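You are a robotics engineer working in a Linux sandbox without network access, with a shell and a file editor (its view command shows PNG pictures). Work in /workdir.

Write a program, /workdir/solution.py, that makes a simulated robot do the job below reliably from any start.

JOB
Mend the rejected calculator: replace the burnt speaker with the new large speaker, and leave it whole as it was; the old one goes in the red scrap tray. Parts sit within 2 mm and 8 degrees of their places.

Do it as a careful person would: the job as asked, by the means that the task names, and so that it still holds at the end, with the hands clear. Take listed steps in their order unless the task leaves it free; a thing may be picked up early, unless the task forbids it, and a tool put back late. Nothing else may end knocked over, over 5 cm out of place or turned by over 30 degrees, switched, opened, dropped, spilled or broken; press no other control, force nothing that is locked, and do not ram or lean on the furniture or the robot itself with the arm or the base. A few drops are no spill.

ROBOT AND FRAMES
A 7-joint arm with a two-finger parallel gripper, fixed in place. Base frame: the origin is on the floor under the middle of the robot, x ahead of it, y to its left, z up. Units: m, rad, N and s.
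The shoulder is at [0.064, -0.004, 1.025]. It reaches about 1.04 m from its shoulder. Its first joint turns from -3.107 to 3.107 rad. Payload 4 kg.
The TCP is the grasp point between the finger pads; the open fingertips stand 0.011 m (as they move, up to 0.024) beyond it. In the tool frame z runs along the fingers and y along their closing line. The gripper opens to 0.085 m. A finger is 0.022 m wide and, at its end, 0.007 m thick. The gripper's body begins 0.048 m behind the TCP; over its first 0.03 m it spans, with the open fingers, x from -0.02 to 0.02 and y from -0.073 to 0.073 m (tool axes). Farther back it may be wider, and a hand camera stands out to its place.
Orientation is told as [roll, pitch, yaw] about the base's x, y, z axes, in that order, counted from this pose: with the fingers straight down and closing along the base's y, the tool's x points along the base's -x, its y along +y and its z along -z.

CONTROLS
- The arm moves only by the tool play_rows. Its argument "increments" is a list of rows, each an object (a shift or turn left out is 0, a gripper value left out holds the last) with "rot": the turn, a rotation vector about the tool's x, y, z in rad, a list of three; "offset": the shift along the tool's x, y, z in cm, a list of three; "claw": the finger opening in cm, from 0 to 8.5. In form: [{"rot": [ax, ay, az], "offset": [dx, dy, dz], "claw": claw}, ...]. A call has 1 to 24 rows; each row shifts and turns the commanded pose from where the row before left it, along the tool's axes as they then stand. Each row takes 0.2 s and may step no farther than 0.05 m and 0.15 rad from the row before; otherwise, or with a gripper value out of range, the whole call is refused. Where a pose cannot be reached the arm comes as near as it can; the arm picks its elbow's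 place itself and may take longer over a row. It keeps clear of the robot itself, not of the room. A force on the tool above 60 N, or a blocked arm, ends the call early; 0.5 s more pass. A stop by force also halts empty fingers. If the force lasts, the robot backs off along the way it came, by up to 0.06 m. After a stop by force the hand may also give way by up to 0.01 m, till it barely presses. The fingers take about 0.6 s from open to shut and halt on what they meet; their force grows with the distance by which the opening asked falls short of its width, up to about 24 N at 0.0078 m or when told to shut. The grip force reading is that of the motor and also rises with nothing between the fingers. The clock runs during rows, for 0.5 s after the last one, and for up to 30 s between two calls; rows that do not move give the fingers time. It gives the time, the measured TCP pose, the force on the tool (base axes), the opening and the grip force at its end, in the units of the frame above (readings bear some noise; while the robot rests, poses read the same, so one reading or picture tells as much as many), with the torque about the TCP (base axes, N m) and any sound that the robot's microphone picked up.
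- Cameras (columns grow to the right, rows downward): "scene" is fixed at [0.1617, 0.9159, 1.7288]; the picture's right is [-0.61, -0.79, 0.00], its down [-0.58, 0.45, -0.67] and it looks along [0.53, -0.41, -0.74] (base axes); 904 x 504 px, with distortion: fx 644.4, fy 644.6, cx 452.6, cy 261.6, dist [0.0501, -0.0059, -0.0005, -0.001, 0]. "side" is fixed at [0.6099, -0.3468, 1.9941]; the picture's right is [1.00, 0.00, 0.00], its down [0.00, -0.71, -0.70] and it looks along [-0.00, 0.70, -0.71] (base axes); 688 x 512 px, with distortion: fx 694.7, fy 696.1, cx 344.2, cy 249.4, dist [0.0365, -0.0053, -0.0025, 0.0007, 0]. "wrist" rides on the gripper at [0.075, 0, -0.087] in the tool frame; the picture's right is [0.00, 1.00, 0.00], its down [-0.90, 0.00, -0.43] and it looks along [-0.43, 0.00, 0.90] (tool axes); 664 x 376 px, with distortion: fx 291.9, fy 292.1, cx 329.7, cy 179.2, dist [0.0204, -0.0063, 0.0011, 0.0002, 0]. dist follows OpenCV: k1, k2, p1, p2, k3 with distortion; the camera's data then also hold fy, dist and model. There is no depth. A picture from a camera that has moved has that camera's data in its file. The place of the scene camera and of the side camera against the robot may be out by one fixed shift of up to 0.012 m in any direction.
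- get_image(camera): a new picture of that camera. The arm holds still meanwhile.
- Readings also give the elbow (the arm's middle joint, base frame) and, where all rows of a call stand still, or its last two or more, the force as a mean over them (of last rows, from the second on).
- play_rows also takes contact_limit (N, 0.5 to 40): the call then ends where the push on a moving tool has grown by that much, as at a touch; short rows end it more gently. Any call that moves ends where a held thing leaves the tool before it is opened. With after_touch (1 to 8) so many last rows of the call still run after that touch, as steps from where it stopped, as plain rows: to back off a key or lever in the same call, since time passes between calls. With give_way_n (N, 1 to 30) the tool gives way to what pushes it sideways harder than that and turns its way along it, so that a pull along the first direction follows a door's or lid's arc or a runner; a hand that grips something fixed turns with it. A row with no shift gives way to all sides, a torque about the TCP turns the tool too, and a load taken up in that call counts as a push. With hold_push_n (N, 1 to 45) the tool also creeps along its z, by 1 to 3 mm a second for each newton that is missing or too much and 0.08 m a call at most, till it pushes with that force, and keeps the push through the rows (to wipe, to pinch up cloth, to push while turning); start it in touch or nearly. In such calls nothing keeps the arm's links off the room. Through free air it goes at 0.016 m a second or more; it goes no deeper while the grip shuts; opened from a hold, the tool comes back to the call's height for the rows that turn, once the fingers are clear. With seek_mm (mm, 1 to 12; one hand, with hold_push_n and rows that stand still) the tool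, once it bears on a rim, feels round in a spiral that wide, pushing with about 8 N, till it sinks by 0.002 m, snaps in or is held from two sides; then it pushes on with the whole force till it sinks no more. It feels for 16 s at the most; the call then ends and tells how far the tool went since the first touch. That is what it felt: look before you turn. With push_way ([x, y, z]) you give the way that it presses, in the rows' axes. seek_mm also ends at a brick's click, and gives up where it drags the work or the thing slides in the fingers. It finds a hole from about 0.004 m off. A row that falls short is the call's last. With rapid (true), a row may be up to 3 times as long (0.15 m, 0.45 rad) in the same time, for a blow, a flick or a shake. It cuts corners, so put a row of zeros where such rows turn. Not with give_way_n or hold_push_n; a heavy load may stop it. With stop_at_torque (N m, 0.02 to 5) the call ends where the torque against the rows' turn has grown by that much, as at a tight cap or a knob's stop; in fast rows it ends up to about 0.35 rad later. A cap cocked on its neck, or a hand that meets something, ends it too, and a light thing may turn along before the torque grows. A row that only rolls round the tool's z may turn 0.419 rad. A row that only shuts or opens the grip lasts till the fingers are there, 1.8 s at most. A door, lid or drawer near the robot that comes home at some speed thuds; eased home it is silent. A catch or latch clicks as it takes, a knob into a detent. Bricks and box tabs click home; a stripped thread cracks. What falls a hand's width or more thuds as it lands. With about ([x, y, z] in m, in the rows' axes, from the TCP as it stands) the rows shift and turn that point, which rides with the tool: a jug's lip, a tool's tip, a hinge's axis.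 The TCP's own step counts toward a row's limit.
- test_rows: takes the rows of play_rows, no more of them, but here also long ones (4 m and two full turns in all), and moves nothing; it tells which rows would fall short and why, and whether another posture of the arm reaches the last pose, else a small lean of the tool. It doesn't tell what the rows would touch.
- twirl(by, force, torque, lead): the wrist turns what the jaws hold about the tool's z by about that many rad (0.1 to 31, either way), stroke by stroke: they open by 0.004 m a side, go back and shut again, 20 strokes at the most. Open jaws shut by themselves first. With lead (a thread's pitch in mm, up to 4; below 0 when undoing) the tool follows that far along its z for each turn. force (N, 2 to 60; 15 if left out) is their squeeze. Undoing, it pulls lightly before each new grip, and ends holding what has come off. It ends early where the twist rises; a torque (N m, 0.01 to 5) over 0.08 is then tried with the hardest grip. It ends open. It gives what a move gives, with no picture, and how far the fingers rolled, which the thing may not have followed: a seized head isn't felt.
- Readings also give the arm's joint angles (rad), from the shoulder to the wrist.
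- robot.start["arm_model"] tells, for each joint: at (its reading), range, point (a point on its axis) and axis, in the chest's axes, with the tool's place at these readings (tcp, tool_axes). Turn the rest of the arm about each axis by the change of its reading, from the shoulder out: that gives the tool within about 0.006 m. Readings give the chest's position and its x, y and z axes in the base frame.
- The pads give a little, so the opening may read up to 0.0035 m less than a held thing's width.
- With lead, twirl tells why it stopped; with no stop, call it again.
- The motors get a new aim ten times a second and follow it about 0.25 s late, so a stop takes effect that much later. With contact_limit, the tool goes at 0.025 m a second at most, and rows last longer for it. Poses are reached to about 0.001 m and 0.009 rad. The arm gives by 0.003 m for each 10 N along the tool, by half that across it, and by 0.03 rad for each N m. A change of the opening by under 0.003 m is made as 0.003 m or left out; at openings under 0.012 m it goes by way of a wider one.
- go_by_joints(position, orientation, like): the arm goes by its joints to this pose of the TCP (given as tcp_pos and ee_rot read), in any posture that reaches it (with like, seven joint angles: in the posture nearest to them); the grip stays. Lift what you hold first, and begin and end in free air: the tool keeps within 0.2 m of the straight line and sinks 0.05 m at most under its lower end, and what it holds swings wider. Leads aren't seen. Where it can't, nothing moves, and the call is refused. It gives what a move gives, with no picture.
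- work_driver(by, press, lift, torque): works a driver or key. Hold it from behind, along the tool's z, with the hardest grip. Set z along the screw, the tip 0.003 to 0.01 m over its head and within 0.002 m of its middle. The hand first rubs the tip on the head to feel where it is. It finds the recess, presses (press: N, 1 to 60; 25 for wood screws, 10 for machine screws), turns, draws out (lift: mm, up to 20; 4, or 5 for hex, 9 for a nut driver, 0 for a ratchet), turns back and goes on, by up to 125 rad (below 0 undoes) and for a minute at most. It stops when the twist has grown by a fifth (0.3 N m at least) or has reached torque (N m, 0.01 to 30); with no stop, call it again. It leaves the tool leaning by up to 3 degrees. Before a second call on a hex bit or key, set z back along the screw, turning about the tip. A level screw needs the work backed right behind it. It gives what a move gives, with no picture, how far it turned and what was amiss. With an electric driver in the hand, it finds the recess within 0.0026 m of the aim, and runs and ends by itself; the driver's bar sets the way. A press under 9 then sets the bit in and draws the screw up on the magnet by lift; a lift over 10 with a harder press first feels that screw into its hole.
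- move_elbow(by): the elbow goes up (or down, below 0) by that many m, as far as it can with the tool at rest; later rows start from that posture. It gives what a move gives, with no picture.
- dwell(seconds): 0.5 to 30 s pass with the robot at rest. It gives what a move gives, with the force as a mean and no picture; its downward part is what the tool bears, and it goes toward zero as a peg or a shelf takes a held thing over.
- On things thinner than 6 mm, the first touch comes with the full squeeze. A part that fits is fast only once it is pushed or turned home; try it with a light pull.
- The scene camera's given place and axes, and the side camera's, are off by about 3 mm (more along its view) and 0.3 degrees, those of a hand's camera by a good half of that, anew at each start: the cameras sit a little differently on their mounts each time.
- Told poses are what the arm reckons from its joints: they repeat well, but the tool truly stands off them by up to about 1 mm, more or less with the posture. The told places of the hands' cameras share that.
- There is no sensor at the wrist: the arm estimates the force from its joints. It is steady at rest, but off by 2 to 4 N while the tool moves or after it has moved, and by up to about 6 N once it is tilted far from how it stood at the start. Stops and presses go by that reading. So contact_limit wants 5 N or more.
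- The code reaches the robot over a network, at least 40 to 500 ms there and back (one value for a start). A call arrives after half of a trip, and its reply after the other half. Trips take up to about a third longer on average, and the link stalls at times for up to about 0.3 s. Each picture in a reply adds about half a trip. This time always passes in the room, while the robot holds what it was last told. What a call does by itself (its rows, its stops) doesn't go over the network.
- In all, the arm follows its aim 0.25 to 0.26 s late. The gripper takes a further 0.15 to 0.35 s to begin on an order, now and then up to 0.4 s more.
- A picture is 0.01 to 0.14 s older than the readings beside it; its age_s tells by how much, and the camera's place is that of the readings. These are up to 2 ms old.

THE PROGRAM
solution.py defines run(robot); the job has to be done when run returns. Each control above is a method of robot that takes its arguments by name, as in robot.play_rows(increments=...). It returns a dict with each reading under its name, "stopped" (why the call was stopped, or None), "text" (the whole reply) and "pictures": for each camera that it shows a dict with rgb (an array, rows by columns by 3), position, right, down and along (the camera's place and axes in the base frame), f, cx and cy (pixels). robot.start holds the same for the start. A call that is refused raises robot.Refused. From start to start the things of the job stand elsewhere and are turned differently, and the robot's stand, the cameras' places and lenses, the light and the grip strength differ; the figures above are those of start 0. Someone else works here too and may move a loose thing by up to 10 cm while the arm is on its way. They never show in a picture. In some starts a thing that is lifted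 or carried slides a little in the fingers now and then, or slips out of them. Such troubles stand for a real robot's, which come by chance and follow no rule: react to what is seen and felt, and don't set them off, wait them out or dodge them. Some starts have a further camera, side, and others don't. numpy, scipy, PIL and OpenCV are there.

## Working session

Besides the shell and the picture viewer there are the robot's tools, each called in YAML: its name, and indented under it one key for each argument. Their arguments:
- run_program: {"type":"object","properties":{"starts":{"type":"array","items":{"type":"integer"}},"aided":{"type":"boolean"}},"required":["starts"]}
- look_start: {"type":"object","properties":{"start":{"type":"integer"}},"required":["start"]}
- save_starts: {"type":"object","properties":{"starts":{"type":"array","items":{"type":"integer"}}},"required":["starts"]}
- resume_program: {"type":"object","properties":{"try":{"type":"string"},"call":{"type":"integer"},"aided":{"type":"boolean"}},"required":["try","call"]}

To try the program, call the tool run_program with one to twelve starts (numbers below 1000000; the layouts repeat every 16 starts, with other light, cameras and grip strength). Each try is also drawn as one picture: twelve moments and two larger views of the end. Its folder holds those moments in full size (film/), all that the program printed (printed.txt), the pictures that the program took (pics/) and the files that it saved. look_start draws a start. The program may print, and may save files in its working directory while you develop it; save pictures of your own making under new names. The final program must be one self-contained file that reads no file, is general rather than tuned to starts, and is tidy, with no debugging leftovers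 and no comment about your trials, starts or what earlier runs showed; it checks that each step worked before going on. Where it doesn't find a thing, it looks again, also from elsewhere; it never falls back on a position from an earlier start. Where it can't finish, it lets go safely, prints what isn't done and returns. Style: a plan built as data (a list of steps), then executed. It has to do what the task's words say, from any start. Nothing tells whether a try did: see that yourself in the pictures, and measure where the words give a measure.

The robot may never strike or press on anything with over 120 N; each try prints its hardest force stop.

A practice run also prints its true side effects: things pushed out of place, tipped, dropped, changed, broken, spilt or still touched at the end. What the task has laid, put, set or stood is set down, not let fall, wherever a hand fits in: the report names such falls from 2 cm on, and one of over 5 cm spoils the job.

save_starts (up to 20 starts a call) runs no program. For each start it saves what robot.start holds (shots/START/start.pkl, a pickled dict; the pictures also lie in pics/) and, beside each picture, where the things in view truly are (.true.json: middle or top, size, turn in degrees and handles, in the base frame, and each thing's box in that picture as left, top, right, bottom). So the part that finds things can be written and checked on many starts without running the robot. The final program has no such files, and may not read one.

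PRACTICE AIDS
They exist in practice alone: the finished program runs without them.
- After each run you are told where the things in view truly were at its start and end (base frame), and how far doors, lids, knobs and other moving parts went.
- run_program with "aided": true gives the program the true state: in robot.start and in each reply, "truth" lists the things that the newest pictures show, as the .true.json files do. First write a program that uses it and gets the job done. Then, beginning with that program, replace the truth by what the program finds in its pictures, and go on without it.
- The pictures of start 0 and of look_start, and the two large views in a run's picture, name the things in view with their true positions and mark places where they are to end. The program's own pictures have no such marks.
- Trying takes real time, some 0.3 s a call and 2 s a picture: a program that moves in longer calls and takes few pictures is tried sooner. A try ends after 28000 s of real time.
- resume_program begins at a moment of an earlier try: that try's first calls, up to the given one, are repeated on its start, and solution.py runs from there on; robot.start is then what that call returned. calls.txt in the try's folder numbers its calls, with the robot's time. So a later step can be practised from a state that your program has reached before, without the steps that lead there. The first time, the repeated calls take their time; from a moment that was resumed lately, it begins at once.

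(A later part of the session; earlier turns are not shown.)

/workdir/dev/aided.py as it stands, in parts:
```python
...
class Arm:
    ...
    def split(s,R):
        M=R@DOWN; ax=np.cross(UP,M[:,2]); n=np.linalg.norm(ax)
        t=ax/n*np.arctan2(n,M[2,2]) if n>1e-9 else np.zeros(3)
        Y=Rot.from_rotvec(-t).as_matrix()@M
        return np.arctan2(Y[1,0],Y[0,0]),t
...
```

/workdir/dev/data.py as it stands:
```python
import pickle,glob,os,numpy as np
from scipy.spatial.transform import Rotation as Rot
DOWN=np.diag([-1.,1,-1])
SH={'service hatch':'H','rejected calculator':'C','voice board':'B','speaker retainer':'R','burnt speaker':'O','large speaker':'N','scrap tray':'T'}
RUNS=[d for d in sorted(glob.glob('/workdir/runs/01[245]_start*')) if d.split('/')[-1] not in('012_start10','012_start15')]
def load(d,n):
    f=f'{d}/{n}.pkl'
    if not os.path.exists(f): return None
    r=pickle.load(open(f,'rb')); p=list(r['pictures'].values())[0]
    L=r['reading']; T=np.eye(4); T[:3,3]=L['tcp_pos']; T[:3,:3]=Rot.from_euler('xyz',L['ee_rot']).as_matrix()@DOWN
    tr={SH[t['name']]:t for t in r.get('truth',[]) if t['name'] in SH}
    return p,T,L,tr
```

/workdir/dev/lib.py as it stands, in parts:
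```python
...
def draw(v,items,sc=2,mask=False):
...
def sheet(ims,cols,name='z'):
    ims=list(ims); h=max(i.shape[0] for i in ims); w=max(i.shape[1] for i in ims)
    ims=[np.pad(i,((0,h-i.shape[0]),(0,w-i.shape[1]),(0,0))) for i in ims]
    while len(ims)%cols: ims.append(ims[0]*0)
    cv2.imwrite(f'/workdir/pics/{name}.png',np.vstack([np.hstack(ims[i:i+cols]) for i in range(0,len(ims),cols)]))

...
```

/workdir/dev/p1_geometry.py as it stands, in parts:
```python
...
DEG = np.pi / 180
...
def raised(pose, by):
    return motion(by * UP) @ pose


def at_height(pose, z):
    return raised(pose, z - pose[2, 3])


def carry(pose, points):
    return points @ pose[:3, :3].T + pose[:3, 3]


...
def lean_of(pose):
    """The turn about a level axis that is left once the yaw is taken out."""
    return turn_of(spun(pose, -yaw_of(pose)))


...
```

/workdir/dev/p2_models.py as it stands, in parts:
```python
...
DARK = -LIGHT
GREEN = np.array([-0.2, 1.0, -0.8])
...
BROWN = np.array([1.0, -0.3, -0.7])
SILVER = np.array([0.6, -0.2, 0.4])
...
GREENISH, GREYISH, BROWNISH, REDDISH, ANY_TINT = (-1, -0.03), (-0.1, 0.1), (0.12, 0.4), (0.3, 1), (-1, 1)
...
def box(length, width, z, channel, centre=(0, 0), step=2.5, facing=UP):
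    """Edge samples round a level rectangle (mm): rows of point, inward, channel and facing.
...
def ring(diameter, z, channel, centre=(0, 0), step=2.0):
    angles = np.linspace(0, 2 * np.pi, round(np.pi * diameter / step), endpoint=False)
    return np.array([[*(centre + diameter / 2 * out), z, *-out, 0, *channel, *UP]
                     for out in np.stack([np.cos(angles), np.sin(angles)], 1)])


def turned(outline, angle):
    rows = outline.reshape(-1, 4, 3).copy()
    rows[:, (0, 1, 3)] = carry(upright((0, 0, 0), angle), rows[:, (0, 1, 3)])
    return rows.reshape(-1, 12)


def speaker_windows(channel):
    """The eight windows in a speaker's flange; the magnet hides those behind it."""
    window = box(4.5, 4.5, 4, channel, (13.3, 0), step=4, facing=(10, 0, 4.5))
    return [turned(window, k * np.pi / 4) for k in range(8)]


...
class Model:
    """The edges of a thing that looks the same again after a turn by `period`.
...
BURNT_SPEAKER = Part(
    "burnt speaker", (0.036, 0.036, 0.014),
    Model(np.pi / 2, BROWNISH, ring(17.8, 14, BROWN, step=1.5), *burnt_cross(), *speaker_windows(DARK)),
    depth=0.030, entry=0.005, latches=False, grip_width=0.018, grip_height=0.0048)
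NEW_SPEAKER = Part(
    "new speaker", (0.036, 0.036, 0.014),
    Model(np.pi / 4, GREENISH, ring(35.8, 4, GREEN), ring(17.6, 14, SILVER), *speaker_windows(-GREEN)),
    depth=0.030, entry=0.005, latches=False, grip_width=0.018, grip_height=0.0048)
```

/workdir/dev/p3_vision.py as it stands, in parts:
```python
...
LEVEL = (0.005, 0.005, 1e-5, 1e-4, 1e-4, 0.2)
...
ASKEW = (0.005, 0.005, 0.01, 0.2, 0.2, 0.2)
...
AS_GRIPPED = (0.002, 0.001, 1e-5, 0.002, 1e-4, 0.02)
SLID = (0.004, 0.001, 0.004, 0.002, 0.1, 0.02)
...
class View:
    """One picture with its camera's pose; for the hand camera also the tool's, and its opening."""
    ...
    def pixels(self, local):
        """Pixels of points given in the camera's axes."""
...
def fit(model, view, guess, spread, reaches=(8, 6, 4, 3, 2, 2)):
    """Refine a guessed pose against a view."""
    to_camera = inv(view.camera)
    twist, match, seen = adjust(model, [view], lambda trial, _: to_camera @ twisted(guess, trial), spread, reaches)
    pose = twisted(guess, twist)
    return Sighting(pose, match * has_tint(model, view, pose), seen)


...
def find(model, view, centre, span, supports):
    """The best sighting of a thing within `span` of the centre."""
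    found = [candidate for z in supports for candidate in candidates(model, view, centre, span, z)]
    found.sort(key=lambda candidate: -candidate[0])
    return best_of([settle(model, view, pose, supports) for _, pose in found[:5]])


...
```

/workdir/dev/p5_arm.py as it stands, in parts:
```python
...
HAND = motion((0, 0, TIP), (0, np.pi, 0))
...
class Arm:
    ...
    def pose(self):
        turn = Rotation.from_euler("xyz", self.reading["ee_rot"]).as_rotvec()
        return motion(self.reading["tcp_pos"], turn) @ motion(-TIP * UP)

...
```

```bash
cd /workdir; cat > dev/summ.py <<'EOF'
import sys,re,glob
for d in sorted(sum([glob.glob('/workdir/runs/'+a) for a in sys.argv[1:]],[])):
    L=open(d+'/log.txt').read().splitlines(); out=[]; cf=[]; st=''
    for l in L:
        w=l.split()
        if len(w)<3: continue
        if w[2]=='STEP':
            st=' '.join(w[3:]); k={'take the h':'H','take the v':'B','take the r':'R','lay the bu':'S','put the ne':'n','put the re':'r','put the vo':'b','put the ha':'h'}.get(st[:10])
            if st=='take the hand away': k=None
            if k: out.append('|'+k)
        elif w[2]=='sink': out.append(w[3])
        elif w[2]=='out' and w[3]!='True': out.append('NOTOUT')
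        elif w[2]=='EXC': out.append('EXC:'+w[3])
        elif w[2]=='resight' and 'False' in w: out.append('moved')
        elif w[2]=='find' and 'find the' not in st: out.append('f'+w[-3])
        elif w[2]=='casefit': cf.append(float(w[-3]))
    print(d.split('/')[-1],' '.join(out))
EOF
python3 dev/summ.py '019*'; sed -n 14,32p runs/019_start109/log.txt | cut -c1-170; grep -h "casefit" runs/019_start100/log.txt | cut -c12-90 | head -24
```

```text
019_start100 0.6 |H -0.2 |B 0.0 |R -0.4 |S f0.60 moved 0.6 |n -0.4 |r 1.5 |b f0.80 1.8 |h 1.1
019_start101 1.9 |H -0.3 |B 0.9 |R 1.5 |S f0.66 1.1 |n 2.8 |r f0.99 moved 1.2 |b 2.1 |h 1.2
019_start106 -2.8 |H -0.1 |B 0.6 |R -0.4 |S f0.66 0.5 |n -0.2 |r 1.3 |b 2.1 |h 1.0
019_start107 0.9 |H -0.1 |B EXC:Dropped f0.88 moved 1.1 |R -0.8 |S f0.71 2.7 |n 0.0 |r 1.6 |b 1.9 |h 1.3
019_start108 -1.5 |H 0.0 |B 0.5 |R 0.7 |S f0.72 1.4 |n 2.4 |r 1.4 |b 1.8 |h 1.1
019_start109 -4.4 EXC:Retry -4.5 |H -0.2 |B 0.8 |R -0.5 |S f0.68 0.9 |n 5.1 5.3 2.8 |r 1.5 |b 1.9 |h 1.0
  9   17.4 STEP feel the height of the case
 10   18.5    arm (0.3,-0.1,28.9 y-0.2 l-0.0,-0.2) lag -1.1 F[ 2.6  1.7 -2.1] op 85.3 q7 1.28  
 11   20.1    arm (0.3,-0.0,29.0 y-0.2 l-0.0,-0.2) lag -1.0 F[ 2.6  1.9 -2.2] op 28.4 q7 1.28  
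 12   21.3    arm (0.2,-0.7,11.0 y-0.2 l-0.0,-0.2) lag -1.0 F[ 1.   2.7 -1.5] op 28.4 q7 1.29  
 13   22.3    arm (-0.2,-0.6,5.2 y-0.2 l-0.0,-0.2) lag -0.3 F[ 1.2  4.  -1.1] op 28.4 q7 1.28  
 14   23.3    arm (0.5,0.2,-1.4 y-0.2 l-0.0,-0.2) lag -0.9 F[-0.3  2.9 -1.7] op 28.4 q7 1.28  
 15   24.3    arm (0.4,0.0,-4.4 y-0.2 l0.1,-0.2) lag 2.1 F[-0.2  0.7  1.9] op 28.4 q7 1.28  
 16   25.9    arm (0.3,0.4,-4.4 y-0.2 l0.2,-0.2) lag 8.1 F[-2.7 -2.  12. ] op 24.8 q7 1.28  
 16   25.9  sink -4.4
 17   26.9    arm (-0.1,0.4,29.5 y-0.2 l0.2,0.2) lag 0.0 F[ 0.2  2.  -2.9] op 28.1 q7 1.29  stopped in row 2: the held thing left the tool; the commanded pose is now the 
 17   26.9 EXC Retry stopped in row 2: the held thing left the tool; the commanded pose is now the measured one
 18   27.7    arm (-0.1,0.5,29.5 y-0.2 l0.1,0.2) lag -0.5 F[ 0.6  2.3 -2.4] op 28.1 q7 1.29  
 19   28.9    arm (-0.0,-0.3,11.9 y-0.2 l0.1,0.2) lag -0.1 F[ 0.4  1.3 -2.5] op 28.1 q7 1.29  
 20   29.8    arm (-0.0,-0.4,6.0 y-0.2 l0.1,0.2) lag 0.1 F[0.8 2.1 0.1] op 28.1 q7 1.28  
 21   30.8    arm (0.2,-0.1,-0.1 y-0.2 l0.1,0.2) lag -0.0 F[ 0.6  2.6 -0.7] op 28.1 q7 1.28  
 22   31.8    arm (-0.2,0.0,-4.3 y-0.2 l0.2,0.2) lag 1.8 F[-0.2  1.9  1.5] op 28.1 q7 1.28  
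 23   32.9    arm (-0.2,0.2,-4.5 y-0.2 l0.2,0.2) lag 7.6 F[-1.9 -0.7 10. ] op 28.8 q7 1.28  
 23   32.9  sink -4.5
 24   33.9    arm (0.1,0.0,30.5 y-0.2 l0.2,0.3) lag 0.5 F[ 1.   2.4 -2.6] op 28.1 q7 1.29  
 casefit (0.1,0.3,0.1 y-0.0 l-0.0,0.0) m 0.82 s 0.68
 casefit (0.1,0.3,0.1 y-0.0 l-0.0,0.0) m 0.82 s 0.68
 casefit (-0.0,0.6,-0.2 y0.0 l-0.0,0.0) m 0.79 s 0.64
 casefit (-0.7,-1.7,3.7 y-0.4 l0.0,-0.0) m 0.29 s 0.64
 casefit (0.1,0.7,0.2 y0.1 l-0.0,0.0) m 0.77 s 0.60
 casefit (-1.0,0.3,5.7 y-0.8 l0.0,-0.0) m 0.17 s 0.58
 casefit (-0.3,0.4,-0.0 y0.0 l-0.0,0.0) m 0.87 s 0.70
 casefit (0.2,0.5,0.1 y0.0 l-0.0,0.0) m 0.78 s 0.56
 casefit (-0.2,0.5,0.1 y0.0 l-0.0,0.0) m 0.91 s 0.68
 casefit (0.0,0.5,0.0 y0.0 l-0.0,0.0) m 0.90 s 0.63
 casefit (-0.1,0.6,0.0 y0.1 l-0.0,0.0) m 0.76 s 0.61
 casefit (-0.3,0.5,0.2 y0.0 l-0.0,0.0) m 0.90 s 0.68
 casefit (-0.3,0.6,-0.0 y0.0 l-0.0,0.0) m 0.86 s 0.70
 casefit (-0.2,0.6,0.2 y0.0 l-0.0,0.0) m 0.79 s 0.65
 casefit (-0.3,0.3,-0.2 y-0.0 l-0.0,0.0) m 0.90 s 0.68
 casefit (-0.4,0.5,0.2 y0.1 l0.0,0.0) m 0.71 s 0.70
 casefit (-0.3,0.5,-0.1 y0.0 l-0.0,0.0) m 0.84 s 0.68
 casefit (-0.2,0.1,-0.1 y0.2 l-0.0,-0.0) m 0.90 s 0.69
```

```bash
cd /workdir; cat > dev/inhand.py <<'EOF'
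import sys,re,glob,numpy as np
R={}
for d in sorted(sum([glob.glob('/workdir/runs/'+a) for a in sys.argv[1:]],[])):
    L=[l for l in open(d+'/log.txt').read().splitlines()]
    for i,l in enumerate(L[:-2]):
        if ' infingers' in l and 'TRUE' in l and 'casefit' in L[i+1] and 'TRUE' in L[i+2]:
            v=lambda s,k=0: np.array([float(x) for x in re.findall(r'\((-?[\d.]+),(-?[\d.]+),(-?[\d.]+)',s)[k]])
            name=l.split()[3]; est=v(l)-v(L[i+1]); tr=v(l,1)-v(L[i+2])
            R.setdefault((name,tr[2]>8),[]).append(est-tr)
np.set_printoptions(precision=1,suppress=True)
for k,e in sorted(R.items()): e=np.array(e); print(k,len(e),'mean',e.mean(0),'sd',e.std(0),'max',np.abs(e).max(0))
EOF
python3 dev/inhand.py '019*'
```

```text
('hatch', np.False_) 7 mean [-0.1  0.1 -0.1] sd [0.4 0.3 0.3] max [0.7 0.7 0.6]
('hatch', np.True_) 6 mean [-0.2  0.2 -0.1] sd [0.5 0.5 0.3] max [1.  0.8 0.5]
('new', np.False_) 6 mean [-0.6 -0.1  0.8] sd [0.8 0.3 1.3] max [1.8 0.4 2.3]
('new', np.True_) 6 mean [-0.1  0.1  0.9] sd [1.  0.5 1.2] max [1.2 1.1 2.4]
('retainer', np.False_) 7 mean [ 0.4  0.2 -0.4] sd [0.3 0.3 0.2] max [1.  0.7 0.7]
('retainer', np.True_) 6 mean [ 0.2  0.1 -0.4] sd [0.3 0.3 0.2] max [0.7 0.5 0.7]
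('voice', np.False_) 8 mean [-0.3  0.1  1. ] sd [0.3 0.3 0.1] max [0.6 0.7 1.2]
('voice', np.True_) 6 mean [0.1 0.1 0.8] sd [0.2 0.6 0.3] max [0.4 0.9 1.3]
```

```bash
cd /workdir; cat dev/lib.py | head -60; grep -h "infingers new" runs/019*/log.txt | cut -c1-170
```

```text
import glob,sys
sys.path.insert(0,'/workdir/dev')
for f in sorted(glob.glob('/workdir/dev/p[0-9]_*.py')): exec(compile(open(f).read(),f,'exec'))
from data import *
np.set_printoptions(precision=2,suppress=True,linewidth=200)
_s=pickle.load(open('/workdir/shots/1/start.pkl','rb'))
_T=motion(_s['tcp_pos']); _T[:3,:3]=Rot.from_euler('xyz',_s['ee_rot']).as_matrix()@DOWN
MOUNT=np.linalg.inv(_T)@camera_pose(_s['pictures']['wrist'])
def view(d,n,err=np.eye(4)):
    r=load(d,n)
    if r is None: return None,None
    p,T,L,tr=r; c=camera_pose(p); v=View(p,c@err,c@np.linalg.inv(MOUNT),L['opening']); v.raw=p['rgb']; return v,tr
def tpose(t,top=False): return upright([*t['centre'][:2],t['foot_top_z'][1 if top else 0]],np.radians(t['yaw']))
def topdown(v,T,z,ur,vr,res):
    U,V=np.meshgrid(np.arange(ur[0],ur[1]+res/2,res),np.arange(vr[1],vr[0]-res/2,-res))
    c,ok=v.sample(carry(T,np.stack([U,V,U*0+z],-1)*MM)); return c,ok
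def draw(v,items,sc=2,mask=False):
    im=cv2.resize(v.raw[:,:,::-1],None,fx=sc,fy=sc,interpolation=cv2.INTER_CUBIC); im=(255*(im/255.)**0.75).astype(np.uint8)
    if mask:
        U,V=np.meshgrid(np.arange(im.shape[1]),np.arange(im.shape[0])); px=(np.stack([U,V],-1)+0.5)/sc-0.5
        loc=np.concatenate([(px-v.centre)/v.focal,np.ones(U.shape+(1,))],-1)*0.3
        m=v.shows(loc,px).astype(np.uint8); im[cv2.morphologyEx(m,cv2.MORPH_GRADIENT,np.ones((2,2)))>0]=(255,0,255)
    for model,T in items:
        pl=np.linalg.inv(v.camera)@T; px=v.pixels(carry(pl,model.points)); sh,e,n,st=v.edges(model,pl,2)
        for a,s,b,w in zip(px,sh,e,st):
            if s: cv2.circle(im,tuple(np.round(((a+0.5)*sc-0.5)*16).astype(int)),20,(0,255,255) if w>0.5 and np.linalg.norm(a-b)<1 else (0,0,255),-1,cv2.LINE_AA,4)
    return im
def sheet(ims,cols,name='z'):
    ims=list(ims); h=max(i.shape[0] for i in ims); w=max(i.shape[1] for i in ims)
    ims=[np.pad(i,((0,h-i.shape[0]),(0,w-i.shape[1]),(0,0))) for i in ims]
    while len(ims)%cols: ims.append(ims[0]*0)
    cv2.imwrite(f'/workdir/pics/{name}.png',np.vstack([np.hstack(ims[i:i+cols]) for i in range(0,len(ims),cols)]))

TH={'H':HATCH,'B':BOARD,'R':RETAINER,'O':BURNT_SPEAKER,'N':NEW_SPEAKER,'T':TRAY}
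def moved(pose,shift): return motion(shift)@pose
125  167.2  infingers new speaker (0.1,-0.1,11.5 y-0.2 l-0.2,0.1) m 0.62 held [-0.9 -0.2 -5.9] [ 0.  -0.   0.1]  TRUE(-1.5,0.5,13.5 y89.9 t0)
127  169.3  infingers new speaker (0.3,0.2,-22.4 y-0.3 l0.1,-0.3) m 0.72 held [-0.9 -0.3 -5.9] [ 0. -0. -0.]  TRUE(-0.8,1.2,-20.5 y89.9 t0)
124  152.1  infingers new speaker (-2.2,-0.5,14.6 y0.0 l0.1,0.5) m 0.75 held [-2.  -0.2 -3.6] [ 0.   0.8 -0.2]  TRUE(-1.1,-0.9,12.4 y44.9 l t0)
126  154.1  infingers new speaker (0.2,0.1,-21.8 y-0.1 l-0.3,0.2) m 0.78 held [-1.8 -0.3 -3.6] [ 0.   0.8 -0.3]  TRUE(1.0,-0.2,-23.6 y44.9 l t1)
125  192.3  infingers new speaker (-0.1,0.9,12.2 y0.1 l-0.1,0.1) m 0.53 held [ 0.6  0.6 -5.8] [-0.  -0.  -0.1]  TRUE(-1.4,-0.2,13.2 y-44.9 t0)
127  195.0  infingers new speaker (-0.1,0.9,-21.7 y-0.4 l0.3,0.2) m 0.70 held [ 0.4  0.6 -5.8] [ 0.  -0.  -0.1]  TRUE(-0.7,0.6,-19.8 y-44.9 t0)
135  152.1  infingers new speaker (0.3,0.6,11.9 y0.1 l0.0,-0.0) m 0.65 held [ 0.6  0.3 -5.7] [-0. -0.  0.]  TRUE(-0.3,-0.5,13.5 y44.9 l t0)
137  153.8  infingers new speaker (-0.6,0.9,-22.3 y0.1 l0.0,-0.0) m 0.77 held [ 0.6  0.3 -5.7] [ 0. -0.  0.]  TRUE(-0.3,-0.5,-20.5 y44.9 l t0)
124  162.9  infingers new speaker (-1.9,-0.8,14.9 y-0.3 l0.0,0.2) m 0.77 held [-2.3 -0.3 -3.1] [-0.   0.3 -0.2]  TRUE(-1.4,0.6,14.9 y90.0 t0)
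126  165.1  infingers new speaker (-0.1,0.4,-21.7 y0.1 l-0.1,0.2) m 0.77 held [-2.1 -0.4 -3.1] [-0.   0.3 -0.3]  TRUE(0.7,1.3,-22.1 y90.0 t0)
134  153.8  infingers new speaker (-1.8,0.1,13.9 y-0.0 l-0.2,0.8) m 0.72 held [-2.3 -0.2 -3.1] [ 0.   0.8 -0.3]  TRUE(-1.4,0.1,13.2 y-45.1  t0)
136  155.7  infingers new speaker (-0.7,-0.0,-21.5 y-0.2 l0.3,-0.1) m 0.75 held [-2.2 -0.2 -3.1] [ 0.   0.8 -0.4]  TRUE(0.1,0.1,-22.8 y-45.1  t1)
```

```bash
cd /workdir; cat >> dev/lib.py <<'EOF'
def vload(run,n):
    D=pickle.load(open(f'/workdir/runs/{run}/v{n}.pkl','rb')); v=View(D['pic'],D['camera'],D['tool'],D['opening']); v.raw=D['pic']['rgb']; return v,D
def vall(pat):
    import os,re
    for d in sorted(glob.glob('/workdir/runs/'+pat)):
        for n in range(len(glob.glob(d+'/v*.pkl'))): yield os.path.basename(d),n
def crop(v,im,T,r,sc):
    c=(v.pixels(carry(inv(v.camera),T[:3,3]))*sc).astype(int); im=np.pad(im,((r,r),(r,r),(0,0))); return im[c[1]:c[1]+2*r,c[0]:c[0]+2*r]
EOF
cat > dev/t20.py <<'EOF'
exec(open('/workdir/dev/lib.py').read())
ims=[]
for run in ['019_start100','019_start106','019_start107']:
    for _,n in vall(run):
        v,D=vload(run,n)
        if D['part']=='new speaker':
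            T=fit(NEW_SPEAKER.model,v,v.tool@HAND@D['held'],AS_GRIPPED).pose
            ims.append(crop(v,draw(v,[(NEW_SPEAKER.model,T)],4),raised(T,0.006),220,4))
sheet(ims[::2]+ims[1::2],3)
EOF
python3 dev/t20.py
```

```text
(no output)
```

View /workdir/pics/z.png

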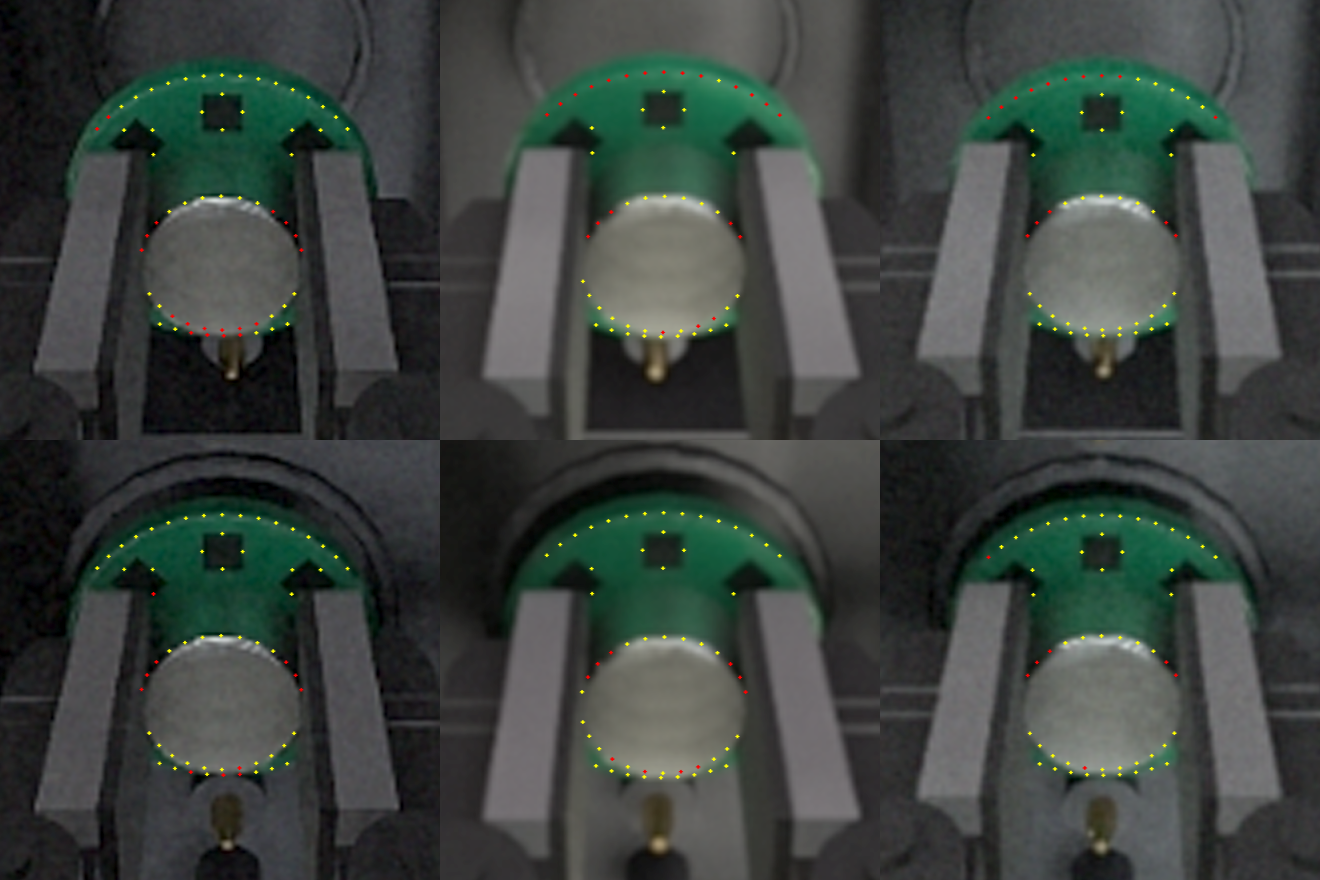

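```bash
cd /workdir; cat > dev/t21.py <<'EOF'
exec(open('/workdir/dev/lib.py').read())
def disc(diameter,low,high,channel):
    far,near=ring(diameter,high,channel),ring(diameter,low,channel)
    far[:,9:],near[:,9:]=far[:,3:6],-near[:,3:6]
    return [far,near]
data=[]
for run in sorted({r for r,_ in vall('019*')}):
    held=None
    for _,n in vall(run):
        v,D=vload(run,n)
        if D['part']=='new speaker':
            if held is None: held=D['held']
            data.append(('hand',v,v.tool@HAND@held))
        elif D['step']=='put the new speaker in':
            P=D['places']['new speaker']
            data.append(('bench' if held is None else 'seat',v,P if held is None else at_height(P,D['case'][2,3]-0.03)))
def test(name,M):
    out={}
    for k,v,T in data:
        a=fit(M,v,T,AS_GRIPPED if k=='hand' else LEVEL); b=fit(M,v,a.pose,SLID if k=='hand' else ASKEW)
        out.setdefault(k,[]).append([a.match,b.match,(b.pose[2,3]-T[2,3])*1e3,lean_of(inv(a.pose)@b.pose)[1]/DEG])
    print(name,*[f"{k} {np.mean(o,0)} sd{np.std(o,0)[2]:.1f}" for k,o in out.items()])
test('old',NEW_SPEAKER.model)
for D in (35.8,35.4):
  for low in (0.3,0.8):
    for d,z in ((17.6,14),(17.2,14),(17.4,13.7)):
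        test((D,low,d,z),Model(np.pi/4,GREENISH,*disc(D,low,3.8,GREEN),ring(d,z,SILVER),*speaker_windows(-GREEN)))
EOF
python3 dev/t21.py
```

```text
old bench [0.93 0.94 0.67 0.05] sd0.6 hand [0.67 0.74 1.98 0.44] sd0.6 seat [ 0.94  0.94 -0.39  0.59] sd0.3
(35.8, 0.3, 17.6, 14) bench [ 0.8   0.83 -1.2   0.09] sd1.4 hand [ 0.65  0.69 -1.73  0.26] sd2.0 seat [ 0.79  0.85 -2.56 -0.38] sd0.5
(35.8, 0.3, 17.2, 14) bench [ 0.79  0.81 -0.52  0.16] sd1.0 hand [ 0.61  0.68 -1.18  0.25] sd1.6 seat [ 0.79  0.82 -1.36 -0.26] sd0.4
(35.8, 0.3, 17.4, 13.7) bench [ 0.8   0.83 -0.71  0.17] sd1.2 hand [ 0.57  0.68 -0.86  1.27] sd1.7 seat [ 0.8   0.84 -1.8   0.16] sd0.5
(35.8, 0.8, 17.6, 14) bench [ 0.82  0.87 -1.18  0.06] sd1.2 hand [ 0.59  0.7  -1.13  0.24] sd2.0 seat [ 0.8   0.9  -2.57 -0.32] sd0.5
(35.8, 0.8, 17.2, 14) bench [ 0.81  0.84 -0.58  0.17] sd0.9 hand [ 0.57  0.68 -0.56  0.86] sd1.7 seat [ 0.8   0.86 -1.56 -0.26] sd0.4
(35.8, 0.8, 17.4, 13.7) bench [ 0.83  0.86 -0.72  0.17] sd1.1 hand [ 0.57  0.69 -0.28  1.13] sd1.8 seat [ 0.81  0.9  -1.9   0.19] sd0.5
(35.4, 0.3, 17.6, 14) bench [ 0.85  0.86 -0.25  0.01] sd1.2 hand [ 0.58  0.71 -1.15 -0.36] sd2.1 seat [ 0.83  0.89 -1.48 -0.59] sd0.5
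(35.4, 0.3, 17.2, 14) bench [0.83 0.83 0.57 0.1 ] sd1.1 hand [ 0.56  0.69 -0.6   0.23] sd1.8 seat [ 0.82  0.84 -0.28 -0.51] sd0.4
(35.4, 0.3, 17.4, 13.7) bench [0.85 0.85 0.41 0.11] sd1.2 hand [ 0.59  0.69 -0.3   0.59] sd1.9 seat [ 0.83  0.87 -0.68 -0.09] sd0.5
(35.4, 0.8, 17.6, 14) bench [ 0.89  0.89 -0.16 -0.02] sd1.0 hand [ 0.64  0.73 -0.87 -0.55] sd1.8 seat [ 0.86  0.92 -1.37 -0.5 ] sd0.4
(35.4, 0.8, 17.2, 14) bench [0.87 0.86 0.56 0.09] sd0.9 hand [ 0.63  0.69 -0.27  0.09] sd1.6 seat [ 0.86  0.88 -0.38 -0.5 ] sd0.4
(35.4, 0.8, 17.4, 13.7) bench [0.89 0.88 0.46 0.1 ] sd1.0 hand [ 0.68  0.7  -0.04  0.46] sd1.7 seat [ 0.88  0.91 -0.69 -0.05] sd0.4
```

```bash
cd /workdir; sed -i '/^for D in/,$d' dev/t21.py; cat >> dev/t21.py <<'EOF'
for D in (35.8,35.4):
  for low in (1.5,2.2,3):
    for d,z in ((17.6,14),(17.4,13.7)):
        test((D,low,d,z),Model(np.pi/4,GREENISH,*disc(D,low,3.8,GREEN),ring(d,z,SILVER),*speaker_windows(-GREEN)))
test('nonear',Model(np.pi/4,GREENISH,disc(35.8,0,4,GREEN)[0],ring(17.6,14,SILVER),*speaker_windows(-GREEN)))
EOF
python3 dev/t21.py
```

```text
old bench [0.93 0.94 0.67 0.05] sd0.6 hand [0.67 0.74 1.98 0.44] sd0.6 seat [ 0.94  0.94 -0.39  0.59] sd0.3
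(35.8, 1.5, 17.6, 14) bench [ 0.88  0.91 -0.99  0.05] sd1.0 hand [ 0.68  0.72 -0.65  0.03] sd1.7 seat [ 0.83  0.93 -2.33 -0.18] sd0.3
(35.8, 1.5, 17.4, 13.7) bench [ 0.9   0.9  -0.54  0.19] sd0.9 hand [0.67 0.71 0.22 0.95] sd1.5 seat [ 0.86  0.93 -1.74  0.34] sd0.3
(35.8, 2.2, 17.6, 14) bench [ 0.94  0.93 -0.6   0.04] sd0.8 hand [ 0.76  0.77 -0.17 -0.12] sd1.2 seat [ 0.93  0.93 -1.82  0.  ] sd0.3
(35.8, 2.2, 17.4, 13.7) bench [ 0.93  0.93 -0.14  0.21] sd0.7 hand [0.71 0.71 0.72 0.82] sd1.0 seat [ 0.94  0.93 -1.31  0.5 ] sd0.3
(35.8, 3, 17.6, 14) bench [0.94 0.94 0.01 0.03] sd0.6 hand [ 0.76  0.76  0.56 -0.18] sd0.5 seat [ 0.94  0.94 -1.14  0.19] sd0.3
(35.8, 3, 17.4, 13.7) bench [0.93 0.94 0.46 0.15] sd0.6 hand [0.7  0.75 1.25 0.45] sd0.5 seat [ 0.94  0.94 -0.62  0.63] sd0.3
(35.4, 1.5, 17.6, 14) bench [ 0.93  0.92  0.15 -0.03] sd0.8 hand [ 0.73  0.77 -0.4  -0.65] sd1.3 seat [ 0.94  0.94 -0.99 -0.33] sd0.3
(35.4, 1.5, 17.4, 13.7) bench [0.92 0.92 0.71 0.09] sd0.8 hand [0.73 0.73 0.47 0.32] sd1.2 seat [ 0.94  0.94 -0.42  0.11] sd0.3
(35.4, 2.2, 17.6, 14) bench [ 0.94  0.94  0.6  -0.03] sd0.5 hand [ 0.77  0.77  0.43 -0.61] sd1.2 seat [ 0.94  0.94 -0.43 -0.12] sd0.2
(35.4, 2.2, 17.4, 13.7) bench [0.93 0.94 1.14 0.09] sd0.6 hand [0.73 0.77 1.22 0.11] sd1.1 seat [0.94 0.94 0.08 0.31] sd0.2
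(35.4, 3, 17.6, 14) bench [ 0.94  0.93  1.24 -0.02] sd0.4 hand [ 0.71  0.75  1.28 -0.44] sd0.5 seat [0.94 0.94 0.33 0.08] sd0.2
(35.4, 3, 17.4, 13.7) bench [0.93 0.94 1.76 0.11] sd0.5 hand [0.64 0.76 1.97 0.06] sd0.5 seat [0.94 0.94 0.77 0.49] sd0.2
nonear bench [0.93 0.94 0.29 0.07] sd0.8 hand [0.77 0.76 0.77 0.21] sd0.3 seat [ 0.93  0.94 -0.61  0.62] sd0.3
```

```bash
cd /workdir; sed -i '/^for D in/,$d' dev/t21.py; cat >> dev/t21.py <<'EOF'
for D,h in ((35.8,3),(35.6,3),(35.6,2.6),(35.8,3.3)): test((D,h),Model(np.pi/4,GREENISH,ring(D,h,GREEN),ring(17.6,14,SILVER),*speaker_windows(-GREEN)))
EOF
python3 dev/t21.py; grep -B1 -A3 " find" runs/019_start100/log.txt runs/019_start101/log.txt -h | tail -32 | cut -c1-150
```

```text
old bench [0.93 0.94 0.67 0.05] sd0.6 hand [0.67 0.74 1.98 0.44] sd0.6 seat [ 0.94  0.94 -0.39  0.59] sd0.3
(35.8, 3) bench [ 0.93  0.94  0.49 -0.12] sd0.6 hand [ 0.68  0.76  0.74 -1.47] sd0.6 seat [ 0.94  0.94 -0.55 -0.82] sd0.3
(35.6, 3) bench [ 0.9   0.93  1.13 -0.14] sd0.5 hand [ 0.64  0.75  1.06 -1.58] sd0.6 seat [ 0.93  0.94  0.21 -0.87] sd0.3
(35.6, 2.6) bench [ 0.85  0.93  1.13 -0.23] sd0.5 hand [ 0.65  0.75  0.58 -2.33] sd0.6 seat [ 0.93  0.94  0.21 -1.44] sd0.3
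(35.8, 3.3) bench [ 0.94  0.93  0.53 -0.05] sd0.6 hand [ 0.68  0.76  1.09 -0.91] sd0.6 seat [ 0.94  0.94 -0.5  -0.4 ] sd0.3
  0    0.0  case? (391.3,447.6,797.9 y-45.1 l-0.0,-0.0) m 0.84 s 0.84
  1    4.5    arm (391.4,447.6,972.4 y-45.1 l0.1,0.3) lag -0.5 F[ 2.2  0.5 -0.3] op 85.3 q7 1.35  
  2    4.5    look wrist 0
--
 16   26.6    arm (0.5,0.1,30.2 y-0.1 l-0.0,-0.0) lag 0.2 F[-0.3 -0.3  0.5] op 27.6 q7 1.27  
 16   26.6 STEP find the tray, the new speaker and free places
 17   28.3    arm (0.2,0.2,28.2 y-0.1 l-0.0,-0.0) lag 0.1 F[-0.2 -0.2  0.4] op 84.8 q7 1.27  
 18   29.3    arm (-0.3,-0.1,44.9 y-0.1 l-0.0,-0.0) lag -0.1 F[ 0.8 -0.4  0.2] op 84.8 q7 1.27  
 19   31.9    arm (-249.2,-59.7,174.8 y-0.2 l-0.0,-0.0) lag -0.2 F[ 1.5  1.1 -0.2] op 84.8 q7 0.88  
--
 24   36.5    look wrist 6
 24   36.5  find (41.0,-26.4,-40.0 y-179.4 l-0.0,-0.0) m 0.00 s 1.00
 24   36.5  find (276.2,-28.2,-40.0 y-162.2 l-0.0,-0.0) m 0.94 s 1.00
 24   36.5  find (275.5,-29.0,-40.0 y-162.0 l-0.0,0.0) m 1.00 s 1.00
 24   36.5  find (140.7,-79.6,-40.0 y47.5 l-0.0,-0.0) m 0.80 s 0.90
 24   36.5  find (140.0,-80.9,-40.0 y45.8 l-0.0,-0.0) m 0.96 s 0.93
 24   36.5  find (138.9,-80.8,-40.0 y46.0 l-0.0,-0.0) m 0.96 s 1.00
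 24   36.5 STEP take the hatch off
 25   40.6    arm (199.8,-40.9,175.3 y-0.2 l-0.0,-0.0) lag 0.2 F[ 1.2 -1.2  0.8] op 23.2 q7 1.70  
 26   42.9    arm (-0.8,1.1,24.8 y-0.0 l-0.0,-0.0) lag -0.2 F[ 0.9  0.2 -0.6] op 23.2 q7 1.29  
--
 99  123.9  settle (0.4,0.7,-30.0 y-0.2 l-0.0,-0.0) m 0.67 s 0.87
 99  123.9  find (0.4,0.7,-30.0 y89.8 l-0.0,-0.0) m 0.66 s 0.87
 99  123.9  resight burnt speaker True (0.4,0.7,-30.0 y-0.2 l-0.0,-0.0)  TRUE(-0.4,1.2,-29.6 y-0.1 l t0)
100  126.3    arm (0.5,0.4,-25.0 y-0.0 l-0.0,-0.1) lag 0.2 F[0.3 0.5 1.3] op 28.8 q7 1.31  
101  128.2    arm (0.5,0.9,-24.2 y-0.0 l0.1,-0.0) lag 0.9 F[0.2 0.  2.5] op 18.1 q7 1.31  
--
138  167.8  settle (-215.7,64.5,-40.0 y-87.9 l-0.0,-0.0) m 0.00 s 1.00
138  167.8  find (-144.8,86.8,-40.0 y92.9 l-0.0,-0.0) m 0.99 s 1.00
138  167.8  resight retainer False (-144.8,86.8,-40.0 y-87.1 l-0.0,-0.0)  TRUE(-145.1,87.2,-39.6 y-87.1 l t0)
139  170.4    arm (-214.7,63.4,24.7 y-89.2 l-0.2,-0.0) lag -0.3 F[-0.4  0.7  1. ] op 39.6 q7 -0.38  
140  171.7    arm (-144.3,86.9,24.4 y-87.3 l-0.2,-0.1) lag -0.6 F[-0.6  0.3  0.6] op 39.6 q7 -0.22  
```

```bash
cd /workdir; python3 - <<'EOF'
s=open('dev/p2_models.py').read()
s=s.replace('''def turned(outline''','''def disc(diameter, low, high, channel):
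    """A thick disc shows its upper edge on the far side, and a lower one on the near side."""
    far, near = ring(diameter, high, channel), ring(diameter, low, channel)
    far[:, 9:], near[:, 9:] = far[:, 3:6], -near[:, 3:6]
    return [far, near]


def turned(outline''')
s=s.replace('ring(35.8, 4, GREEN), ring(17.6, 14, SILVER)','*disc(35.8, 3, 3.8, GREEN), ring(17.6, 14, SILVER)')
open('dev/p2_models.py','w').write(s)
EOF
awk '/STEP lay/{f=1} /STEP put the new/{f=0} f' runs/019_start100/log.txt | grep -v "   arm" | cut -c1-150
cat > dev/t22.py <<'EOF'
exec(open('/workdir/dev/lib.py').read())
ims=[[],[],[],[]]
for run in ['019_start100','019_start101','017_start103','017_start104']:
    L=[(v,D) for v,D in (vload(run,n) for _,n in vall(run)) if D['step'].startswith('lay')]
    for k,(v,D) in enumerate([L[0],L[1],L[-2]]):
        T=D['places']['burnt speaker']
        s=fit(BURNT_SPEAKER.model,v,T,LEVEL) if k<2 else fit(BURNT_SPEAKER.model,v,T,LEVEL)
        im=crop(v,draw(v,[(BURNT_SPEAKER.model,s.pose)],3),raised(s.pose,0.006),150,3).copy(); cv2.putText(im,f'{s.match:.2f}',(5,20),0,0.6,(255,255,255)); ims[k].append(im)
sheet(sum(ims,[]),4)
EOF
python3 dev/t22.py
```

```text
 93  126.7 STEP lay the burnt speaker in the scrap tray
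 96  131.8    look wrist 22
 96  131.8  settle (0.8,1.4,-30.0 y0.8 l0.0,0.0) m 0.83 s 0.96
 96  131.8  resight burnt speaker True (0.8,1.4,-30.0 y0.8 l0.0,0.0)  TRUE(-0.8,2.6,-28.5 y0.9 t0)
 98  133.6    look wrist 23
 98  133.6  settle (0.7,1.3,-30.0 y0.7 l0.0,0.0) m 0.61 s 0.88
 98  133.6  find (0.7,1.3,-30.0 y90.6 l0.0,0.0) m 0.60 s 0.88
 98  133.6  resight burnt speaker True (0.7,1.3,-30.0 y0.7 l0.0,0.0)  TRUE(-0.8,2.6,-28.5 y0.9 t0)
103  141.8    look wrist 24
103  141.8  settle (183.2,29.4,-40.0 y134.5 l0.0,0.0) m 0.95 s 0.79
103  141.8  resight scrap tray False (183.2,29.4,-40.0 y134.5 l0.0,0.0)  TRUE(182.4,31.1,-39.0 y-45.1 t0)
105  143.4    look wrist 25
105  143.4  settle (183.5,30.0,-41.0 y134.4 l0.3,-0.4) m 0.97 s 0.78
105  143.4  resight scrap tray True (183.5,30.0,-41.0 y134.4 l0.3,-0.4)  TRUE(182.4,31.1,-39.0 y-45.1 t0)
107  145.3    look wrist 26
107  145.3  settle (183.3,29.8,-40.8 y134.4 l0.3,-0.4) m 0.96 s 0.79
107  145.3  resight scrap tray True (183.3,29.8,-40.8 y134.4 l0.3,-0.4)  TRUE(182.4,31.1,-39.0 y-45.1 t0)
108  145.3    look wrist 27
108  145.3  infingers burnt speaker (183.6,29.5,-5.9 y-0.4 l-0.1,-0.1) m 0.31 held [-0.6 -0.3 -5.9] [ 0.  -0.  -0.5]  TRUE(182.4,31.1,-4.5 y-1.1 t0)
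111  149.7  sink 0.6
115  153.5    look wrist 28
115  153.5  settle (182.7,28.9,-36.0 y-1.1 l0.0,0.0) m 0.87 s 0.96
115  153.5  resight burnt speaker True (182.7,28.9,-36.0 y-1.1 l0.0,0.0)  TRUE(181.7,30.4,-34.5 y-1.1 t0)
116  153.5    look wrist 29
116  153.5  settle (183.3,30.0,-41.0 y134.5 l0.2,-0.0) m 0.95 s 0.84
116  153.5  resight scrap tray True (183.3,30.0,-41.0 y134.5 l0.2,-0.0)  TRUE(182.4,31.1,-39.0 y-46.1 t0)
```

View /workdir/pics/z.png

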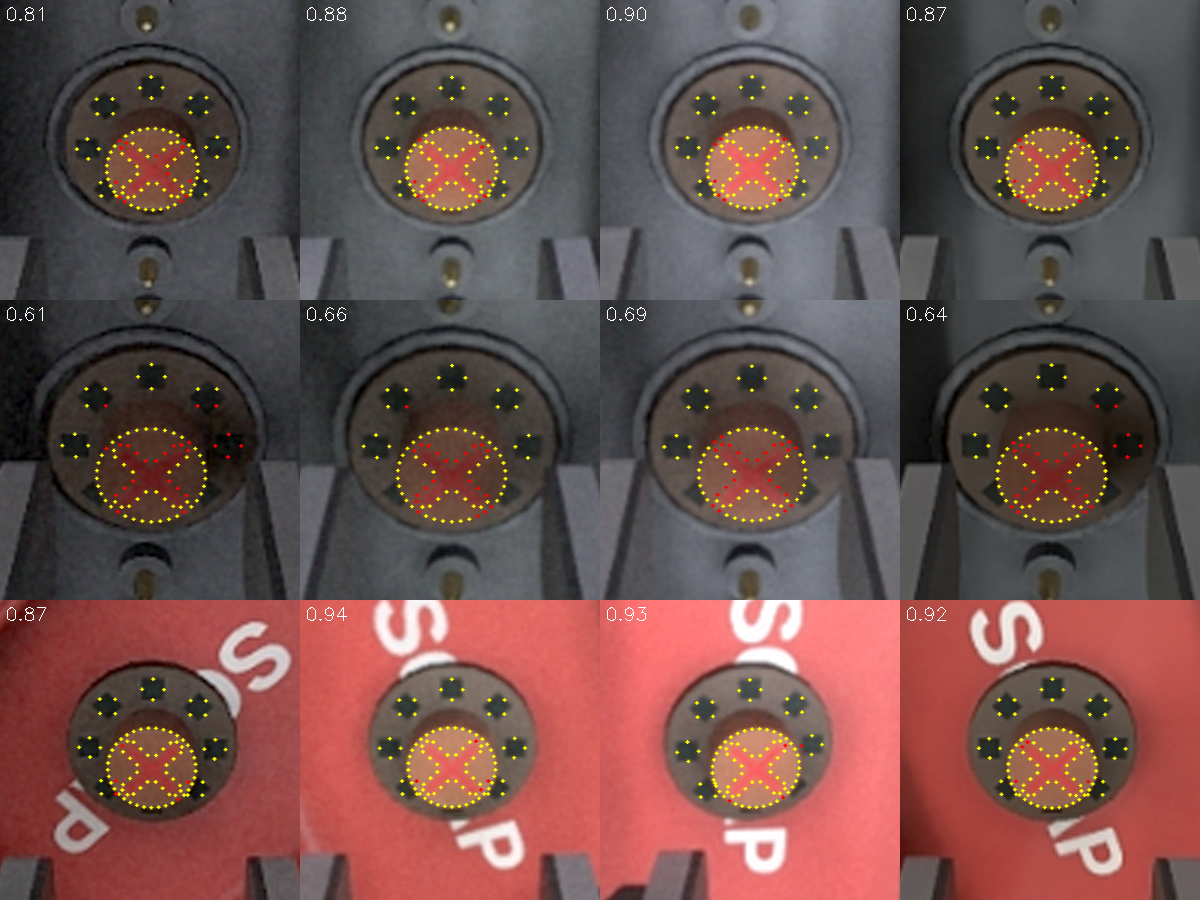

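```bash
cd /workdir; cat > dev/t23.py <<'EOF'
exec(open('/workdir/dev/lib.py').read())
data=[];neg=[]
for run in sorted({r for r,_ in vall('01[679]*')}):
    A=[vload(run,n) for _,n in vall(run)]
    L=[(v,D) for v,D in A if D['step'].startswith('lay')]
    for k,(v,D) in zip(('hi','lo','tray'),[L[0],L[1],L[-2]]): data.append((k,v,D['places']['burnt speaker'],LEVEL))
    v,D=[x for x in L if x[1]['part']][-1]; data.append(('hand',v,v.tool@HAND@D['held'],AS_GRIPPED))
    neg+= [A[5],A[6]]
def test(name,ch,step,ringch=BROWN):
    arm=box(6,3,14,np.array(ch),(4.7,0),step=step); arm=arm[arm[:,3]<=0]
    M=Model(np.pi/2,BROWNISH,ring(17.8,14,ringch,step=1.5),*[turned(arm,(k+.5)*np.pi/2) for k in range(4)],*speaker_windows(DARK))
    out={}
    for k,v,T,sp in data: out.setdefault(k,[]).append(fit(M,v,T,sp).match)
    f=[find(M,v,v.tool[:2,3],0.25,[D['case'][2,3]-0.04]).score for v,D in neg[::2]]
    print(name,ch,step,*[f'{k} {np.mean(o):.2f}/{np.min(o):.2f}' for k,o in out.items()],'false',np.round(max(f),2))
test('old',(1,-1,0),2)
for ch in [(1,-2,0),(1.5,-2.5,0),(1,-2.5,0.5),(2,-3,0)]:
    for st in (2,3): test('',ch,st)
test('ring',(1.5,-2.5,0),3,1.5*BROWN)
EOF
python3 dev/t23.py
```

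```text
old (1, -1, 0) 2 hi 0.87/0.81 lo 0.69/0.61 tray 0.90/0.86 hand 0.38/0.31 false 0.38
 (1, -2, 0) 2 hi 0.85/0.78 lo 0.68/0.61 tray 0.91/0.86 hand 0.38/0.32 false 0.43
 (1, -2, 0) 3 hi 0.84/0.80 lo 0.72/0.64 tray 0.91/0.86 hand 0.38/0.31 false 0.43
 (1.5, -2.5, 0) 2 hi 0.85/0.79 lo 0.69/0.61 tray 0.91/0.85 hand 0.39/0.33 false 0.41
 (1.5, -2.5, 0) 3 hi 0.84/0.79 lo 0.72/0.63 tray 0.91/0.86 hand 0.39/0.31 false 0.39
 (1, -2.5, 0.5) 2 hi 0.84/0.79 lo 0.69/0.61 tray 0.91/0.86 hand 0.38/0.32 false 0.43
 (1, -2.5, 0.5) 3 hi 0.84/0.79 lo 0.72/0.65 tray 0.91/0.86 hand 0.38/0.30 false 0.41
 (2, -3, 0) 2 hi 0.86/0.81 lo 0.69/0.62 tray 0.92/0.87 hand 0.40/0.34 false 0.38
 (2, -3, 0) 3 hi 0.84/0.80 lo 0.72/0.64 tray 0.91/0.84 hand 0.39/0.31 false 0.41
ring (1.5, -2.5, 0) 3 hi 0.84/0.79 lo 0.74/0.67 tray 0.91/0.87 hand 0.40/0.32 false 0.44
```

```bash
cd /workdir; sed -i '/^def test/,$d' dev/t23.py; cat >> dev/t23.py <<'EOF'
def test(w,end,z,ch=(1,-1,0),ringd=17.8):
    arm=box(end-1.7,w,z,np.array(ch),((end+1.7)/2,0),step=2); arm=arm[arm[:,3]<=0]
    M=Model(np.pi/2,BROWNISH,ring(ringd,14,BROWN,step=1.5),*[turned(arm,(k+.5)*np.pi/2) for k in range(4)],*speaker_windows(DARK))
    out={}
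    for k,v,T,sp in data[:32]: out.setdefault(k,[]).append(fit(M,v,T,sp).match)
    print(w,end,z,ch,ringd,*[f'{k} {np.mean(o):.2f}/{np.min(o):.2f}' for k,o in out.items()])
for w in (2.4,3,3.6,4.2):
    for end in (7.7,8.4): test(w,end,14.3,(1.5,-2,0))
EOF
python3 dev/t23.py; cat > dev/t24.py <<'EOF'
exec(open('/workdir/dev/lib.py').read())
ims=[]
for run in ['019_start100','019_start101','017_start103']:
    L=[(v,D) for v,D in (vload(run,n) for _,n in vall(run)) if D['step'].startswith('lay') and D['part']]
    v,D=L[-1]; s=fit(BURNT_SPEAKER.model,v,v.tool@HAND@D['held'],AS_GRIPPED)
    ims.append(crop(v,draw(v,[(BURNT_SPEAKER.model,s.pose)],4),raised(s.pose,0.008),200,4))
sheet(ims,3)
EOF
python3 dev/t24.py
```

```text
2.4 7.7 14.3 (1.5, -2, 0) 17.8 hi 0.87/0.83 lo 0.83/0.76 tray 0.92/0.86 hand 0.52/0.45
2.4 8.4 14.3 (1.5, -2, 0) 17.8 hi 0.83/0.80 lo 0.81/0.73 tray 0.89/0.83 hand 0.49/0.40
3 7.7 14.3 (1.5, -2, 0) 17.8 hi 0.88/0.82 lo 0.72/0.61 tray 0.92/0.89 hand 0.40/0.33
3 8.4 14.3 (1.5, -2, 0) 17.8 hi 0.82/0.78 lo 0.69/0.58 tray 0.87/0.82 hand 0.36/0.31
3.6 7.7 14.3 (1.5, -2, 0) 17.8 hi 0.76/0.71 lo 0.65/0.61 tray 0.82/0.77 hand 0.35/0.28
3.6 8.4 14.3 (1.5, -2, 0) 17.8 hi 0.71/0.67 lo 0.66/0.61 tray 0.77/0.72 hand 0.32/0.31
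4.2 7.7 14.3 (1.5, -2, 0) 17.8 hi 0.63/0.60 lo 0.56/0.48 tray 0.69/0.64 hand 0.28/0.24
4.2 8.4 14.3 (1.5, -2, 0) 17.8 hi 0.59/0.56 lo 0.57/0.50 tray 0.68/0.58 hand 0.26/0.20
```

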